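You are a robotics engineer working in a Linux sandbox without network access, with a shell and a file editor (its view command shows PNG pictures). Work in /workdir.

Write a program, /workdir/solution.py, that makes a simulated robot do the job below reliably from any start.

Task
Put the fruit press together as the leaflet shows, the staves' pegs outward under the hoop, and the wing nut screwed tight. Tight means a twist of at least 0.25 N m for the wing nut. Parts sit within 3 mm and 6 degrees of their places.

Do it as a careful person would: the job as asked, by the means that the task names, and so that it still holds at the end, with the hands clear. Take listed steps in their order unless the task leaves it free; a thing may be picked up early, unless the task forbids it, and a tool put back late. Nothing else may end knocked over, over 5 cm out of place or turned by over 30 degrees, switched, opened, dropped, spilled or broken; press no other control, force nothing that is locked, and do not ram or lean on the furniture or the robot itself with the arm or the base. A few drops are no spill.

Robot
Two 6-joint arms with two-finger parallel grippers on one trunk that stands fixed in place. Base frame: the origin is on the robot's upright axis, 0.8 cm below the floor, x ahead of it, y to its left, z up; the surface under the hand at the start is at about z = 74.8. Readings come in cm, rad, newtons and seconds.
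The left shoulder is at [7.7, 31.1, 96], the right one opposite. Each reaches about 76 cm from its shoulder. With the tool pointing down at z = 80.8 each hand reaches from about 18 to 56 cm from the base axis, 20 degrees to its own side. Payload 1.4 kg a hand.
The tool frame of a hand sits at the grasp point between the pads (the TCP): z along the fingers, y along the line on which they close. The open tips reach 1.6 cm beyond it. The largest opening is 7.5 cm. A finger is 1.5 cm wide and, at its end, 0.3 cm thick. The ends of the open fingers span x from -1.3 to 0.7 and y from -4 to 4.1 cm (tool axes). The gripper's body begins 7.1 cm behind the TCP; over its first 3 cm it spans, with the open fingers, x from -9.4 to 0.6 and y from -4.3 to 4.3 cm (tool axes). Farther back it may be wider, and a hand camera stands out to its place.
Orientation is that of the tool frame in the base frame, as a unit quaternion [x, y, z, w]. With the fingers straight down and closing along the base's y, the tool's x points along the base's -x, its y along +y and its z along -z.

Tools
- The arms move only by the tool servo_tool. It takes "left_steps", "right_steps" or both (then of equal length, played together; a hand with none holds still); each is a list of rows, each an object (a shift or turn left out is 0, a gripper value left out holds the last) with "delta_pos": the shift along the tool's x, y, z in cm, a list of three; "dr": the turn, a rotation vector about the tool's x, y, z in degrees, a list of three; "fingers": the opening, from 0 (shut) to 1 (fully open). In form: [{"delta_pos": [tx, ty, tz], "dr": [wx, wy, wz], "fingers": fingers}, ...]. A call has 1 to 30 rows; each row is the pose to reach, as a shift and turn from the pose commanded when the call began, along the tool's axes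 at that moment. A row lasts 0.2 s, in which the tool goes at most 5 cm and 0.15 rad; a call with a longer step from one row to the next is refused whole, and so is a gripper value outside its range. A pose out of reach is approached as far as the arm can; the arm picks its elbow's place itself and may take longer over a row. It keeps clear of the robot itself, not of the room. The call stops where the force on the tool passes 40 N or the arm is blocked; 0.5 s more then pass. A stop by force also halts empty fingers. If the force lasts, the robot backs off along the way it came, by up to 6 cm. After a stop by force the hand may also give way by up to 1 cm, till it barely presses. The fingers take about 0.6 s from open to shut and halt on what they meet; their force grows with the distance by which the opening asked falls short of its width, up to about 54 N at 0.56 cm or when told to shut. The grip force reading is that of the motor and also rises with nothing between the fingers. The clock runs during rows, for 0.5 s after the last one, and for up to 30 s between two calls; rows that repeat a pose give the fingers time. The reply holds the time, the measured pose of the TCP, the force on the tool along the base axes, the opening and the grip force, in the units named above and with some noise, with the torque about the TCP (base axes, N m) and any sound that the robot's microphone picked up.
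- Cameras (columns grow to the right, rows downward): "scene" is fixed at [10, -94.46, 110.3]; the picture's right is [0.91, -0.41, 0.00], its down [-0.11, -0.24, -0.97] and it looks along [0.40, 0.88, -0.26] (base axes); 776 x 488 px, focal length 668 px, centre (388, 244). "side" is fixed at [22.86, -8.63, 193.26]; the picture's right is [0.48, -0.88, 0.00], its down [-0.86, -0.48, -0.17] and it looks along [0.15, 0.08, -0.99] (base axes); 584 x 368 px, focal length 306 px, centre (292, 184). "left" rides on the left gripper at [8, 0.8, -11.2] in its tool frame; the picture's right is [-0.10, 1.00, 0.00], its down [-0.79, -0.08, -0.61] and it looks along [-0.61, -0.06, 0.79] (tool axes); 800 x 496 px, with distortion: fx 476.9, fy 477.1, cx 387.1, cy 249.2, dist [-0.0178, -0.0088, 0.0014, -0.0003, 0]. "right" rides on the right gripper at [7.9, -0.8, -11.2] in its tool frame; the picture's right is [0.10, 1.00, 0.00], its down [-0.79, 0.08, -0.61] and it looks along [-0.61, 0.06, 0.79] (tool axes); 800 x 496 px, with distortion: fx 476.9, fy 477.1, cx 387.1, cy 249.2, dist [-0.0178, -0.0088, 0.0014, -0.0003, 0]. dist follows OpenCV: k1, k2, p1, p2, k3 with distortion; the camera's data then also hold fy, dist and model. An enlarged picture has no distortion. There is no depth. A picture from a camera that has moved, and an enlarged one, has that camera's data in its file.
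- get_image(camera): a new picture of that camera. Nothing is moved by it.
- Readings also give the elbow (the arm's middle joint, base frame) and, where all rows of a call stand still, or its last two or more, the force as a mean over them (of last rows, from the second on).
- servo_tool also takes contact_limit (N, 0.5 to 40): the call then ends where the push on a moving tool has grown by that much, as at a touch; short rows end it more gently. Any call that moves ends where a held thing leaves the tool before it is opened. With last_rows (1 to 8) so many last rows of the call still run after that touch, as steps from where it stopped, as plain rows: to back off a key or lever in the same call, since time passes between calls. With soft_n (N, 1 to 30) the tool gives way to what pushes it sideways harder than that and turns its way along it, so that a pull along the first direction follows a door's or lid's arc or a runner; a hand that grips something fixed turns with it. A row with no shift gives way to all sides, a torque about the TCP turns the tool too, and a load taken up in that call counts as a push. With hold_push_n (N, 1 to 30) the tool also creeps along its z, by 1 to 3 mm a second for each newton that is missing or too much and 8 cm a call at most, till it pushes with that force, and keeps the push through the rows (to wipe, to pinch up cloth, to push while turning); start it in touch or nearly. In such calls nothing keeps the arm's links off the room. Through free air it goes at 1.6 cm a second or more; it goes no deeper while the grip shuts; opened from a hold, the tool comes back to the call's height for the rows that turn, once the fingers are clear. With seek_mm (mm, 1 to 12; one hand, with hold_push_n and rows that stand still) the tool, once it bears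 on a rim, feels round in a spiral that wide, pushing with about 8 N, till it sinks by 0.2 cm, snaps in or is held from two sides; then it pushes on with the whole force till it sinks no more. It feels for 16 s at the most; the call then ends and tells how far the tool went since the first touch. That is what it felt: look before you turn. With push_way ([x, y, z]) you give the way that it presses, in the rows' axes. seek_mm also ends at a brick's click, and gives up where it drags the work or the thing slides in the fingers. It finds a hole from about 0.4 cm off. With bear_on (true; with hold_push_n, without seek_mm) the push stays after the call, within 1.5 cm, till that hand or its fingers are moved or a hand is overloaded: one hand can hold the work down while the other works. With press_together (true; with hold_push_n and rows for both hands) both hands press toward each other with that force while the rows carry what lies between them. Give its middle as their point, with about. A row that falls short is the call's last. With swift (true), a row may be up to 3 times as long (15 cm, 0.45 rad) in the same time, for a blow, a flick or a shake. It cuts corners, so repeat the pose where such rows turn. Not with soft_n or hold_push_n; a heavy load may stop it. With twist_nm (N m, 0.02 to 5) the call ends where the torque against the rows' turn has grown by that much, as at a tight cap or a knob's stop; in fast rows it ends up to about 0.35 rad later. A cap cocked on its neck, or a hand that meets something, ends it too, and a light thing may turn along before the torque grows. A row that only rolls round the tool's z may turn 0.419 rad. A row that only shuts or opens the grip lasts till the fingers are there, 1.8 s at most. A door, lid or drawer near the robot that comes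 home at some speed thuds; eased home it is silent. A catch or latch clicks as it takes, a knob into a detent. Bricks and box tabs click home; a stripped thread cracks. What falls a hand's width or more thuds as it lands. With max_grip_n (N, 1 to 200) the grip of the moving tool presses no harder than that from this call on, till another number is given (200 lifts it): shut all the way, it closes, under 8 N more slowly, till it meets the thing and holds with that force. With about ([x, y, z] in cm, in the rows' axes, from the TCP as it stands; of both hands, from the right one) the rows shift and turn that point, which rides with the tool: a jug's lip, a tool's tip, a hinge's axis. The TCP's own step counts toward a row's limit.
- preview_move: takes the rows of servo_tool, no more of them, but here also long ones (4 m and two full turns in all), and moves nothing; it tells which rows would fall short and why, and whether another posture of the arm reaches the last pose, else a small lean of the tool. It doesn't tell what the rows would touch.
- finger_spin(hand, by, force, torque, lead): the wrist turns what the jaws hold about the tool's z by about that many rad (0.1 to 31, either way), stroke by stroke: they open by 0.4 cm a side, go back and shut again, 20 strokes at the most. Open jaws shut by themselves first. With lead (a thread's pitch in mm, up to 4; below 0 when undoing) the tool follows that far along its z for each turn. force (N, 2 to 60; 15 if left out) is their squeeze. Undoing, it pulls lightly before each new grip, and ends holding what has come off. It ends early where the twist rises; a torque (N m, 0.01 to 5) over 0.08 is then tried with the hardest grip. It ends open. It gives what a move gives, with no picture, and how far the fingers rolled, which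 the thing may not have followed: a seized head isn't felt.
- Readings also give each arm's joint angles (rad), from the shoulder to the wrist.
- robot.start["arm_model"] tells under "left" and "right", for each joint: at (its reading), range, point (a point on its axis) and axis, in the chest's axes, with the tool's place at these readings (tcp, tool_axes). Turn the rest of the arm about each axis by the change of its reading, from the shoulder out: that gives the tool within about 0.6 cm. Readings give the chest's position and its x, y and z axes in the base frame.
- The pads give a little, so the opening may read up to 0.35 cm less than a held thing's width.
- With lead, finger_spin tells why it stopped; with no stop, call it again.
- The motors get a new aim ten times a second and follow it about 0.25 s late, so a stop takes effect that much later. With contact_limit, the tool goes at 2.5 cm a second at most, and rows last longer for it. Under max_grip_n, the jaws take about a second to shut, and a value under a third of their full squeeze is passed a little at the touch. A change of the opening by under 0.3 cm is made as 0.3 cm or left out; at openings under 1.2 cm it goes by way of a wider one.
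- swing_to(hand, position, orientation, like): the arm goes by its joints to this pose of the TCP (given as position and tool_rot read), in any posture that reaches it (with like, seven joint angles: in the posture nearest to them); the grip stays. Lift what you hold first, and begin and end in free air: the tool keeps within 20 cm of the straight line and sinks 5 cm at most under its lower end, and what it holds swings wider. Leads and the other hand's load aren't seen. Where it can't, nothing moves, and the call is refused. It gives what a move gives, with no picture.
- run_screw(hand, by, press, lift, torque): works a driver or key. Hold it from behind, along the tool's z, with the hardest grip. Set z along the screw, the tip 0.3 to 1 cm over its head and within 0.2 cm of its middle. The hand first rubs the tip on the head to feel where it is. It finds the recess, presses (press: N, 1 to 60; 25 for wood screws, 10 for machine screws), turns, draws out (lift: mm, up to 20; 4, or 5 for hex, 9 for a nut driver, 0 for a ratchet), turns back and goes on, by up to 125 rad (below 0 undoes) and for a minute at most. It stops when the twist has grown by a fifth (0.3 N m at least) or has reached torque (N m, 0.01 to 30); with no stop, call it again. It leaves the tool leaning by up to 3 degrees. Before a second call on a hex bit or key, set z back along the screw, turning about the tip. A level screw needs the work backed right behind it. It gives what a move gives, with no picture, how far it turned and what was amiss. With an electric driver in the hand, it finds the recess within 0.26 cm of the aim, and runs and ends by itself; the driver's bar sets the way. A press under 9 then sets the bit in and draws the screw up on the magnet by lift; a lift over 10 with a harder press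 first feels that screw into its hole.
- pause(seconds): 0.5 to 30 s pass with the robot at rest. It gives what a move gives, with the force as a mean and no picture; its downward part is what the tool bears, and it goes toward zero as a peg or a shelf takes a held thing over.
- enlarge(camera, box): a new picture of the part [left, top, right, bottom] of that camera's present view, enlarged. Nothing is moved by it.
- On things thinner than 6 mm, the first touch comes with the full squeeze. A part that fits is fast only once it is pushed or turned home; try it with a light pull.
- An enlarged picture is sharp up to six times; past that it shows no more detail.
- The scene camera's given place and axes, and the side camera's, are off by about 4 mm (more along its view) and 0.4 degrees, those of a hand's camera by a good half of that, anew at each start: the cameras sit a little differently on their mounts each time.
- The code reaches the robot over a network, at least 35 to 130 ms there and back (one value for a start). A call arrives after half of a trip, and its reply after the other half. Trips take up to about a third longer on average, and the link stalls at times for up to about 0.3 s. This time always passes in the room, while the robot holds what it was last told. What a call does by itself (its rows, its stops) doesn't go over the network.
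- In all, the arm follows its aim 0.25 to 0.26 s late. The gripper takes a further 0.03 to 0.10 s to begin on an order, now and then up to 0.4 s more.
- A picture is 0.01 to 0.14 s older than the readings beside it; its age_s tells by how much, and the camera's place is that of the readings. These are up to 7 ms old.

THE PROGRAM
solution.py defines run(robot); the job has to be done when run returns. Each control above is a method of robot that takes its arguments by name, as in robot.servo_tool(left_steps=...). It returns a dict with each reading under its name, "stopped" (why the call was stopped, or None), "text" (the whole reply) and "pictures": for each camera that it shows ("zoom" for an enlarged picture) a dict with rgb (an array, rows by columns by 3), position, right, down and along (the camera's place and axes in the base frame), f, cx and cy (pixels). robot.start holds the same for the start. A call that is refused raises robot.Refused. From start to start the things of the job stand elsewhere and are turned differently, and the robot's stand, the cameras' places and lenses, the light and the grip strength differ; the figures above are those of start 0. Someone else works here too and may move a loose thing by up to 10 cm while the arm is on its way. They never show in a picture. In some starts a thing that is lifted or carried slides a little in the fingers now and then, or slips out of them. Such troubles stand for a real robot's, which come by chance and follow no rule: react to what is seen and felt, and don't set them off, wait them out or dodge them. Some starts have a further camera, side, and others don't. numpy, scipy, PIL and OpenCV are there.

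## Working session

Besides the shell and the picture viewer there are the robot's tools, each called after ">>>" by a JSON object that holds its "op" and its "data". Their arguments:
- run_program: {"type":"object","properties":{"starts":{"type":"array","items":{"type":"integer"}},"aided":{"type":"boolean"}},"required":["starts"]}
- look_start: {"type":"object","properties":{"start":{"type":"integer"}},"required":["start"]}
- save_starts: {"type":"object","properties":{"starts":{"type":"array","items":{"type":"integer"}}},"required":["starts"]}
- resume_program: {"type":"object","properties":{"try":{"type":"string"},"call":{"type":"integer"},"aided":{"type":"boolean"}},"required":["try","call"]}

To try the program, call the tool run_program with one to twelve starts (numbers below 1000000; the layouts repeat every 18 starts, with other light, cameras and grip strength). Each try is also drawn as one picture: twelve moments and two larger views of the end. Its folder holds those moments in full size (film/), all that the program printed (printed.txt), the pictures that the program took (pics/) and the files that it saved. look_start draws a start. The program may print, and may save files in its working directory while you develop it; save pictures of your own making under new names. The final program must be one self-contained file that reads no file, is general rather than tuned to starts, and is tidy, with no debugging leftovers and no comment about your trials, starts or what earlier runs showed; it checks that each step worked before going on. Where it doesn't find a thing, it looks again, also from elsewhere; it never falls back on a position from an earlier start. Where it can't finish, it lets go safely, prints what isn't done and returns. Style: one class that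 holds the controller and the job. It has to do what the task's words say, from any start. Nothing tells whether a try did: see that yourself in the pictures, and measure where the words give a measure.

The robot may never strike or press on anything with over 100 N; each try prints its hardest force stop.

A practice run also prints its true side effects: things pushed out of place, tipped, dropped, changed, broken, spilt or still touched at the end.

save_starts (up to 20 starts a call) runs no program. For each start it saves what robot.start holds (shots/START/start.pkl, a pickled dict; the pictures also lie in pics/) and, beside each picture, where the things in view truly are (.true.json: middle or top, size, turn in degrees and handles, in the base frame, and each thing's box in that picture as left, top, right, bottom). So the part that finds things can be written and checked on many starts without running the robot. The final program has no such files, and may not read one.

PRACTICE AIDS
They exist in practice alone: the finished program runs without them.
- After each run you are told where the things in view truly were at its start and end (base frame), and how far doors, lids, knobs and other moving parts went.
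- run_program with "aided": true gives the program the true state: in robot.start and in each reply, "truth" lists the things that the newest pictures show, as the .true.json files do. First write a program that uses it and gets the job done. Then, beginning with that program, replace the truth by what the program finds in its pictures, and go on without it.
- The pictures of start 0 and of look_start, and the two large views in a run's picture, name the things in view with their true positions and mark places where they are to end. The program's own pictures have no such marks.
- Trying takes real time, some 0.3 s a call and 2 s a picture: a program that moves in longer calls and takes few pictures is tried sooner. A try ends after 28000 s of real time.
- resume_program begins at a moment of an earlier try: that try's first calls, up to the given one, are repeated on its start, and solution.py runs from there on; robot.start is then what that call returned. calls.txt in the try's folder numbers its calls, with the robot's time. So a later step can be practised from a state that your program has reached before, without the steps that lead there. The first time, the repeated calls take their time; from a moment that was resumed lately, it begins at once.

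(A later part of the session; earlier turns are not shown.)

View /workdir/tmp/a.jpg

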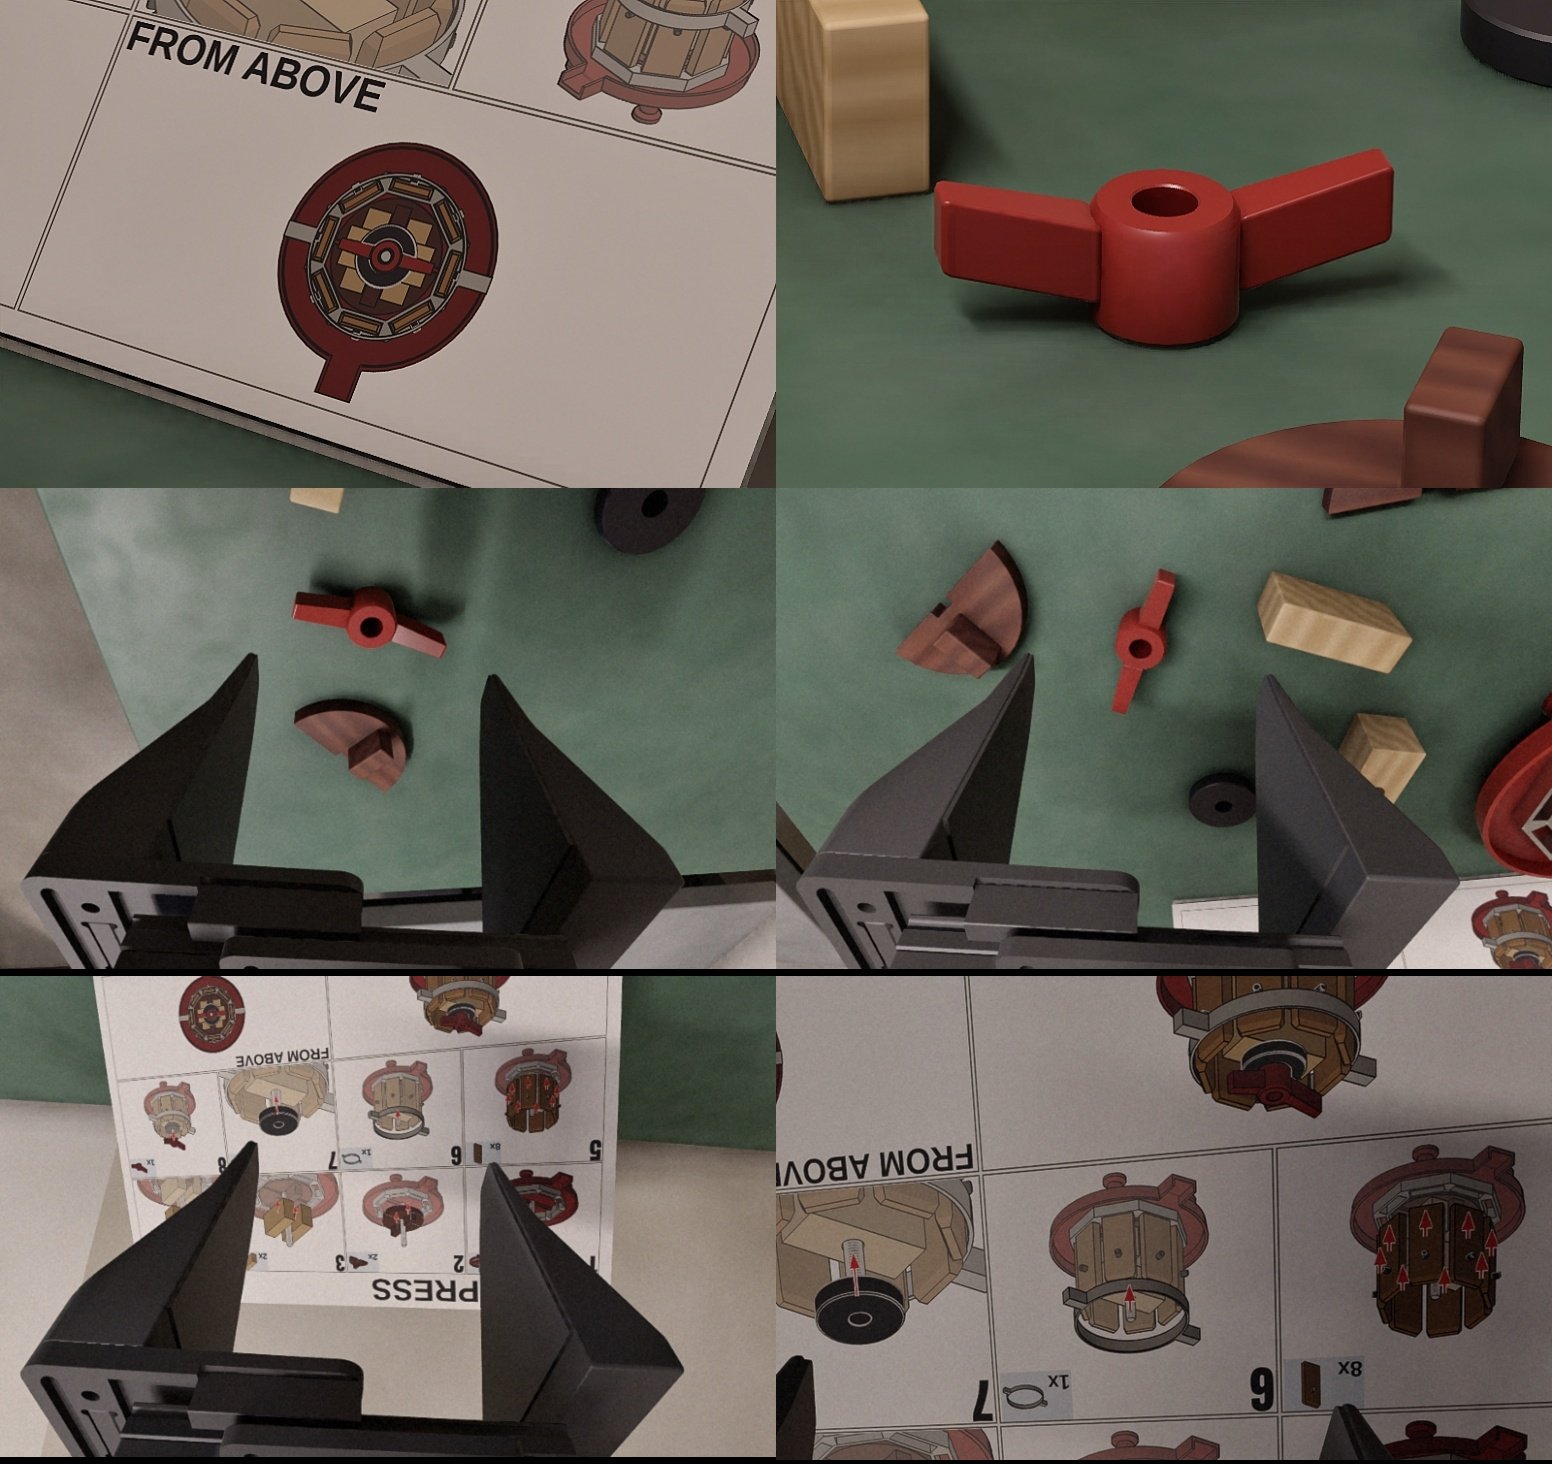

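```bash
cd /workdir && ls && ls src exp tools runs && wc -l src/* exp/*.py tools/*.py && sed -n 20,36p runs/009_start9/printed.txt | cut -c1-400
```

```text
exp
pics
py
runs
shots
solution.py
src
start0
tmp
tools
exp:
base.py
bodies.pkl
cams.pkl
e1.py
e2.py
e3.py
e4.py
e5.py
fit_arm.py
fit_grip.py
fit_parts.py
params.json
shapes0.py

runs:
002_start0
004_start0
004_start4
005_start10
005_start4
005_start9
006_start10
007_start10
008_start7
009_start9

src:
a_head.py
b_mesh.py
d_vision.py

tools:
lib.py
mont.py
truth.py
   76 src/a_head.py
   71 src/b_mesh.py
  189 src/d_vision.py
   70 exp/base.py
   18 exp/e1.py
   52 exp/e2.py
    9 exp/e3.py
   15 exp/e4.py
   39 exp/e5.py
   27 exp/fit_arm.py
   30 exp/fit_grip.py
   30 exp/fit_parts.py
   66 exp/shapes0.py
   85 tools/lib.py
   13 tools/mont.py
    7 tools/truth.py
  797 total
3 dq [ -3.9   6.8 -17.3   8.7  -0.8  -2.8] dp [ 0.21 -0.15  0.12] [0.37, -0.83, 2.52]
4 dq [ 0.2  5.4 -7.5  0.3 -0.8 -1.4] dp [ 0.15  0.03 -0.06] [-0.13, -0.45, 1.8]
5 dq [-1.   3.5 -5.3  2.6 -1.8  4.6] dp [ 0.03  0.   -0.03] [1.3, -0.42, 2.12]
6 dq [ -0.2   4.9 -16.9   8.4  -1.6   1. ] dp [0.21 0.04 0.19] [0.62, -0.56, 1.76]
  pause [0.21 0.04 0.19]
  down [0.19 0.11 0.26] [0.8, 0.0, 1.3]
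  down [0.24 0.12 0.34] [1.5, -0.3, 2.2]
  down [0.14 0.1  0.28] [0.6, -0.6, 2.4]
  down [0.02 0.09 0.2 ] [0.1, -0.5, 2.4]
  down [0.16 0.12 0.31] [1.0, -0.5, 1.9]
  down [0.11 0.09 0.27] [0.6, -1.1, 2.9]
[50.11, -29.91, 84.77] [ 49.651 -29.819  83.246] 80.6
[50.13, -29.9, 84.75] 81.4 None
[49.7, -29.89, 85.56] 82.3 [ -4.601  -1.573  28.191 -32.692  -9.378 -11.452]
[ -1.622  34.636 -11.77   14.975 -16.466 -18.36 ]
[ -7.265 -24.099  20.039 -16.091   9.631   8.691]
[  1.66   37.024 -21.318  19.73  -15.29  -15.14 ]
```

```bash
cd /workdir && cat src/a_head.py src/b_mesh.py src/d_vision.py
```

```text
"""Assembles the fruit press as its leaflet shows.

Lengths are in cm, angles in rad, and poses are 4 x 4 matrices in the base frame.
The parts are known by their shapes, whose edges are fitted to the pictures.
"""
import itertools
from types import SimpleNamespace

import cv2
import numpy as np
from scipy import ndimage
from scipy.spatial import ConvexHull, cKDTree
from scipy.spatial.transform import Rotation

HANDS = ("left", "right")
UP = np.array([0.0, 0.0, 1.0])
DEG = np.pi / 180


# ---------------------------------------------------------------- poses

def unit(v):
    v = np.asarray(v, float)
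    return v / (np.linalg.norm(v, axis=-1, keepdims=True) + 1e-12)


def rot(vector):
    return cv2.Rodrigues(np.asarray(vector, float))[0]


def rotvec(matrix):
    return Rotation.from_matrix(matrix).as_rotvec()


def pose(position=(0, 0, 0), rotation=np.eye(3)):
    result = np.eye(4)
    result[:3, :3], result[:3, 3] = rotation, position
    return result


def turn(angle, axis=UP):
    return pose(rotation=rot(np.multiply(axis, angle)))


def inverse(frame):
    return pose(-frame[:3, :3].T @ frame[:3, 3], frame[:3, :3].T)


def apply(frame, points):
    return np.asarray(points, float) @ frame[:3, :3].T + frame[:3, 3]


def raised(frame, height):
    return pose(UP * height) @ frame


def nudged(frame, step):
    """The frame shifted by step[:3] and turned about its own origin by step[3:]."""
    return pose(frame[:3, 3] + step[:3], rot(step[3:]) @ frame[:3, :3])


def difference(frame, origin):
    """The step that nudges origin onto frame."""
    return np.r_[frame[:3, 3] - origin[:3, 3], rotvec(frame[:3, :3] @ origin[:3, :3].T)]


def apart(first, second):
    """Distance and angle between two poses."""
    step = difference(first, second)
    return np.linalg.norm(step[:3]), np.linalg.norm(step[3:])


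def heading(vector):
    return np.arctan2(vector[1], vector[0])


# ---------------------------------------------------------------- shapes

TABLE, RED, STEEL, MIRROR, OAK, BEECH, DARKWOOD, BLACK, PAPER = range(9)


def loft(rings, stuff, closed=False, top=None):
    """A solid through a row of outlines: its corners, faces and the faces' materials."""
    rings = np.asarray(rings, float)
    count, size = rings.shape[:2]
    index = np.arange(count * size).reshape(count, size)
    faces = [[index[i, j], index[i, (j + 1) % size],
              index[(i + 1) % count, (j + 1) % size], index[(i + 1) % count, j]]
             for i in range(count if closed else count - 1) for j in range(size)]
    if not closed:
        faces += [list(index[0, ::-1]), list(index[-1])]
    corners = rings.reshape(-1, 3)
    if sum(area_vector(corners[face]) @ corners[face[0]] for face in faces) < 0:
        faces = [face[::-1] for face in faces]
    stuffs = [stuff] * (len(faces) - 1) + [stuff if top is None else top]
    return corners, faces, stuffs


def area_vector(outline):
    return np.cross(outline, np.roll(outline, -1, axis=0)).sum(0) / 2


def prism(outline, low, high, stuff, top=None):
    return loft([[(x, y, z) for x, y in outline] for z in (low, high)], stuff, top=top)


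def box(xs, ys, zs, stuff, top=None):
    outline = [(xs[0], ys[0]), (xs[1], ys[0]), (xs[1], ys[1]), (xs[0], ys[1])]
    return prism(outline, *zs, stuff, top)


def lathe(profile, sides, stuff, hollow=False):
    angles = np.arange(sides) * 2 * np.pi / sides
    return loft([[(r * np.cos(a), r * np.sin(a), z) for a in angles] for r, z in profile],
                stuff, closed=hollow)


def placed(frame, solid):
    return (apply(frame, solid[0]),) + solid[1:]


def make_shape(solids, spacing=0.25):
    """Joins solids into a mesh, with points along its edges for the fitting."""
    corners, faces, stuffs = [], [], []
    for points, polygons, materials in solids:
        faces += [np.array(polygon) + len(corners) for polygon in polygons]
        corners += list(points)
        stuffs += materials
    corners = np.array(corners)
    normals = unit([area_vector(corners[face]) for face in faces])
    sides = {}
    for k, face in enumerate(faces):
        for a, b in zip(face, np.roll(face, -1)):
            sides.setdefault((min(a, b), max(a, b)), []).append(k)
    ends, sides = corners[np.array(list(sides))], np.array(list(sides.values()))
    spans = ends[:, 1] - ends[:, 0]
    counts = np.round(np.linalg.norm(spans, axis=1) / spacing).astype(int)
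    edge = np.repeat(np.arange(len(ends)), counts)
    along = np.concatenate([(np.arange(n) + 0.5) / max(n, 1) for n in counts])
    return SimpleNamespace(
        corners=corners, faces=faces, normals=normals, stuffs=np.array(stuffs),
        anchors=corners[[face[0] for face in faces]],
        points=ends[edge, 0] + along[:, None] * spans[edge],
        ends=ends, edge=edge, along=along,  # DEV
        ways=unit(spans)[edge], sides=normals[sides[edge]])


# ---------------------------------------------------------------- pictures

# Per material: brightness, redness and blueness against the table's (logarithms), and their spread.
LOOKS = np.array([
    [[-0.1, 0.00, 0.00], [0.55, 0.12, 0.12]],
    [[-0.6, 1.25, 0.10], [0.55, 0.35, 0.22]],
    [[0.2, 0.42, 0.05], [0.50, 0.16, 0.14]],
    [[-0.4, 0.50, 0.10], [0.90, 0.45, 0.22]],
    [[-0.1, 0.66, -0.40], [0.60, 0.16, 0.22]],
    [[0.2, 0.48, -0.20], [0.60, 0.14, 0.18]],
    [[-0.6, 0.68, 0.00], [0.50, 0.18, 0.16]],
    [[-0.8, 0.33, 0.15], [0.55, 0.14, 0.14]],
    [[0.5, 0.36, 0.12], [0.60, 0.16, 0.16]]], np.float32)


def likeness(colours, stuff):
    """How well colours suit a material, from 0 to 1."""
    mean, spread = LOOKS[stuff, 0], LOOKS[stuff, 1]
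    return np.exp(-0.5 * (((colours - mean) / spread) ** 2).sum(-1))


def make_view(picture):
    """A picture without distortion, with its colours taken against the table's."""
    rgb = np.ascontiguousarray(picture["rgb"])
    f, centre = picture["f"], np.array([picture["cx"], picture["cy"]]) - 0.5
    if picture.get("dist") is not None:
        lens = np.array([[f, 0, centre[0]], [0, picture.get("fy", f), centre[1]], [0, 0, 1]])
        ideal = np.array([[f, 0, centre[0]], [0, f, centre[1]], [0, 0, 1]])
        maps = cv2.initUndistortRectifyMap(lens, np.array(picture["dist"], float), None, ideal,
                                           rgb.shape[1::-1], cv2.CV_32FC1)
        rgb = cv2.remap(rgb, *maps, cv2.INTER_CUBIC, borderMode=cv2.BORDER_REPLICATE)
    smooth = cv2.GaussianBlur(rgb.astype(np.float32), (0, 0), 0.7)
    red, green, blue = cv2.split(np.log(smooth + 8))
    colours = cv2.merge([(red + green + blue) / 3, red - green, blue - green])
    axes = np.array([picture[key] for key in ("right", "down", "along")], float).T
    return SimpleNamespace(smooth=smooth, colours=colours, f=f, centre=centre, size=rgb.shape[:2],
                           pose=pose(picture["position"], Rotation.from_matrix(axes).as_matrix()))


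def table_colour(view):
    """The colour of the green table top in a view, or None where too little of it shows."""
    colours = view.colours[::4, ::4].reshape(-1, 3)
    green = -colours[:, 1] - 0.7 * colours[:, 2]
    chosen = (green > max(0.17, 0.6 * np.percentile(green, 97))) & (colours[:, 1] < 0)
    return np.median(colours[chosen], axis=0) if chosen.mean() > 0.04 else None


def project(view, points):
    """Pixels and depths of points."""
    local = (np.asarray(points, float) - view.pose[:3, 3]) @ view.pose[:3, :3]
    return view.centre + view.f * local[..., :2] / np.maximum(local[..., 2:], 0.1), local[..., 2]


def inside(view, pixels, margin=0):
    return ((pixels >= margin) & (pixels <= np.array(view.size[::-1]) - 1 - margin)).all(-1)


def pick_pixels(image, pixels):
    columns = np.clip(np.rint(pixels[..., 0]), 0, image.shape[1] - 1).astype(int)
    rows = np.clip(np.rint(pixels[..., 1]), 0, image.shape[0] - 1).astype(int)
    return image[rows, columns]


def on_level(view, pixels, height):
    """Where the rays through pixels meet a level plane."""
    flat = (np.asarray(pixels, float) - view.centre) / view.f
    rays = np.concatenate([flat, np.ones_like(flat[..., :1])], -1) @ view.pose[:3, :3].T
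    return view.pose[:3, 3] + rays * (height - view.pose[2, 3]) / np.minimum(rays[..., 2:], -1e-3)


def render(view, bodies):
    """Draws bodies: per pixel the nearness (1 / depth) and the face, per face what it is."""
    nearness = np.full(view.size, 1e-3, np.float32)
    face_at = np.zeros(view.size, np.int32)
    owners, stuffs, normals = [[-1]], [[TABLE]], [[UP]]
    limit, first = np.array(view.size[::-1]), 1
    for number, body in enumerate(bodies):
        shape, frame = body.shape, inverse(view.pose) @ body.pose
        pixels, depths = project(view, apply(body.pose, shape.corners))
        if depths.max() < 1 or (pixels.max(0) < 0).any() or (pixels.min(0) > limit).any():
            continue
        facing = shape.normals @ frame[:3, :3].T
        offsets = (facing * apply(frame, shape.anchors)).sum(1)
        for k in np.flatnonzero(offsets < -1e-3):
            outline, depth = pixels[shape.faces[k]], depths[shape.faces[k]]
            left, top = np.maximum(outline.min(0), 0).astype(int)
            right, bottom = np.minimum(outline.max(0) + 2, limit).astype(int)
            if left >= right or top >= bottom or depth.min() < 0.5:
                continue
            mask = np.zeros((bottom - top, right - left), np.uint8)
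            cv2.fillPoly(mask, [np.rint((outline - (left, top)) * 16).astype(np.int32)], 1, shift=4)
            a, b, c = facing[k] / offsets[k]
            plane = (a / view.f * (np.arange(left, right) - view.centre[0]) + c).astype(np.float32) \
                + (b / view.f * (np.arange(top, bottom) - view.centre[1])).astype(np.float32)[:, None]
            plane = np.maximum(np.minimum(plane, 1 / float(depth.min())), 1 / float(depth.max()))
            window = np.s_[top:bottom, left:right]
            front = mask.view(bool) & (plane > nearness[window])
            np.copyto(nearness[window], plane, where=front)
            face_at[window][front] = first + k
        owners.append([number] * len(shape.faces))
        stuffs.append(shape.stuffs)
        normals.append(shape.normals @ body.pose[:3, :3].T)
        first += len(shape.faces)
    return SimpleNamespace(nearness=nearness, face_at=face_at, owners=np.concatenate(owners),
                           stuffs=np.concatenate(stuffs), normals=np.concatenate(normals))


def visible_edges(view, drawing, body, number):
    """Edge points of a body that should show: point, pixel, normal and the materials beside it."""
    shape = body.shape
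    eye = apply(inverse(body.pose), view.pose[:3, 3])
    front = np.einsum("nij,nj->ni", shape.sides, eye - shape.points) > 0
    sharp = (shape.sides[:, 0] * shape.sides[:, 1]).sum(1) < 0.6
    chosen = np.flatnonzero((front[:, 0] != front[:, 1]) | (sharp & front.all(1)))
    points = shape.points[chosen]
    pixels, depths = project(view, apply(body.pose, points))
    run = project(view, apply(body.pose, points + 0.01 * shape.ways[chosen]))[0] - pixels
    across = unit(run[:, ::-1] * (1, -1))
    keep = inside(view, pixels, 4) & (depths > 2)
    keep &= np.linalg.norm(run, axis=1) * depths / view.f > 0.002
    beside = pixels[:, None] + np.array([-1.6, 1.6, -4, 4])[:, None] * across[:, None]
    faces = pick_pixels(drawing.face_at, beside)
    gaps = 1 / pick_pixels(drawing.nearness, beside) - depths[:, None]
    own = drawing.owners[faces] == number
    slack = 0.05 + 2 * depths / view.f
    keep &= (gaps[:, :2].max(1) > -slack) & own[:, :2].any(1)
    keep &= ~(~own & (gaps < -0.6)).any(1)
    stuffs, normals = drawing.stuffs[faces[:, :2]], drawing.normals[faces[:, :2]]
    keep &= (stuffs[:, 0] != stuffs[:, 1]) | ((normals[:, 0] * normals[:, 1]).sum(1) < 0.85)
    return SimpleNamespace(points=points[keep], pixels=pixels[keep], across=across[keep],
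                           index=chosen[keep],  # DEV
                           stuffs=stuffs[keep], own=own[keep, :2])


def find_steps(view, edges, reach):
    """Adds to each edge point the likeliest colour steps across it, within reach pixels."""
    offsets = np.arange(-reach - 3, reach + 4)
    line = edges.pixels[:, None] + offsets[:, None] * edges.across[:, None]
    along = (edges.across[:, ::-1] * (1, -1))[:, None]

    def profile(image):
        return sum(cv2.remap(image, (line + k * along).astype(np.float32), None, cv2.INTER_LINEAR,
                             borderMode=cv2.BORDER_REPLICATE) for k in (-1.5, 0, 1.5)) / 3

    values, colours = profile(view.smooth), profile(view.colours)
    slope = np.linalg.norm(values[:, 2:] - values[:, :-2], axis=2)
    before, here, after = slope[:, 1:-3], slope[:, 2:-2], slope[:, 3:-1]
    contrast = here / (np.linalg.norm(values[:, 3:-3], axis=2) + 40)
    suits = [np.where(edges.own[:, [side]], 0.08, 0.25) + likeness(window, edges.stuffs[:, [side]])
             for side, window in enumerate((colours[:, 1:-5], colours[:, 5:-1]))]
    worth = contrast ** 2 / (contrast ** 2 + 0.08 ** 2) * np.minimum(suits[0] * suits[1] * 2, 1)
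    worth *= (here >= before) & (here > after)
    place = offsets[3:-3] + 0.5 * (after - before) / np.maximum(2 * here - before - after, 1e-3)
    best = np.argsort(-worth, axis=1)[:, :4]
    edges.steps = np.take_along_axis(np.clip(place, -reach - 1, reach + 1), best, 1)
    edges.worth = np.take_along_axis(worth, best, 1)


def edge_terms(view, body, edges, blur):
    """Misses (pixels), weights and slopes by the body's and the camera's pose, per edge point."""
    points = apply(body.pose, edges.points)
    pixels, depths = project(view, points)
    misses = edges.steps - ((pixels - edges.pixels) * edges.across).sum(1)[:, None]
    belief = edges.worth * np.exp(-0.5 * (misses / blur) ** 2)
    best = belief.argmax(1)[:, None]
    miss, belief = np.take_along_axis(misses, best, 1)[:, 0], belief.max(1)
    inward = -((pixels - view.centre) * edges.across).sum(1)
    push = (np.c_[view.f * edges.across, inward] / depths[:, None]) @ view.pose[:3, :3].T
    by_body = np.c_[push, np.cross(points - body.pose[:3, 3], push)]
    by_camera = -np.c_[push, np.cross(points - view.pose[:3, 3], push)]
    return miss, belief / (belief + 0.25) * 1.25, by_body, by_camera


def aim_roughly(view, bodies, hidden, reach):
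    """Turns a view's camera until the drawn bodies lie on their colours, within reach pixels."""
    drawing = render(view, bodies)
    drawn = drawing.stuffs[drawing.face_at[::3, ::3]]
    colours, shown, pad = view.colours[::3, ::3], ~hidden[::3, ::3], reach // 3
    table = likeness(colours, TABLE)
    score = 0
    for stuff in (RED, STEEL, OAK, BEECH, DARKWOOD):
        suits = likeness(colours, stuff)
        suits = (shown * (suits - table) / (suits + table + 0.1)).astype(np.float32)
        score = score + cv2.matchTemplate(np.pad(suits, pad), (drawn == stuff).astype(np.float32),
                                          cv2.TM_CCORR)
    right, down = (np.array(cv2.minMaxLoc(score)[3]) - pad) * 3 / view.f
    view.pose = view.pose @ pose(rotation=rot([down, -right, 0]))
```

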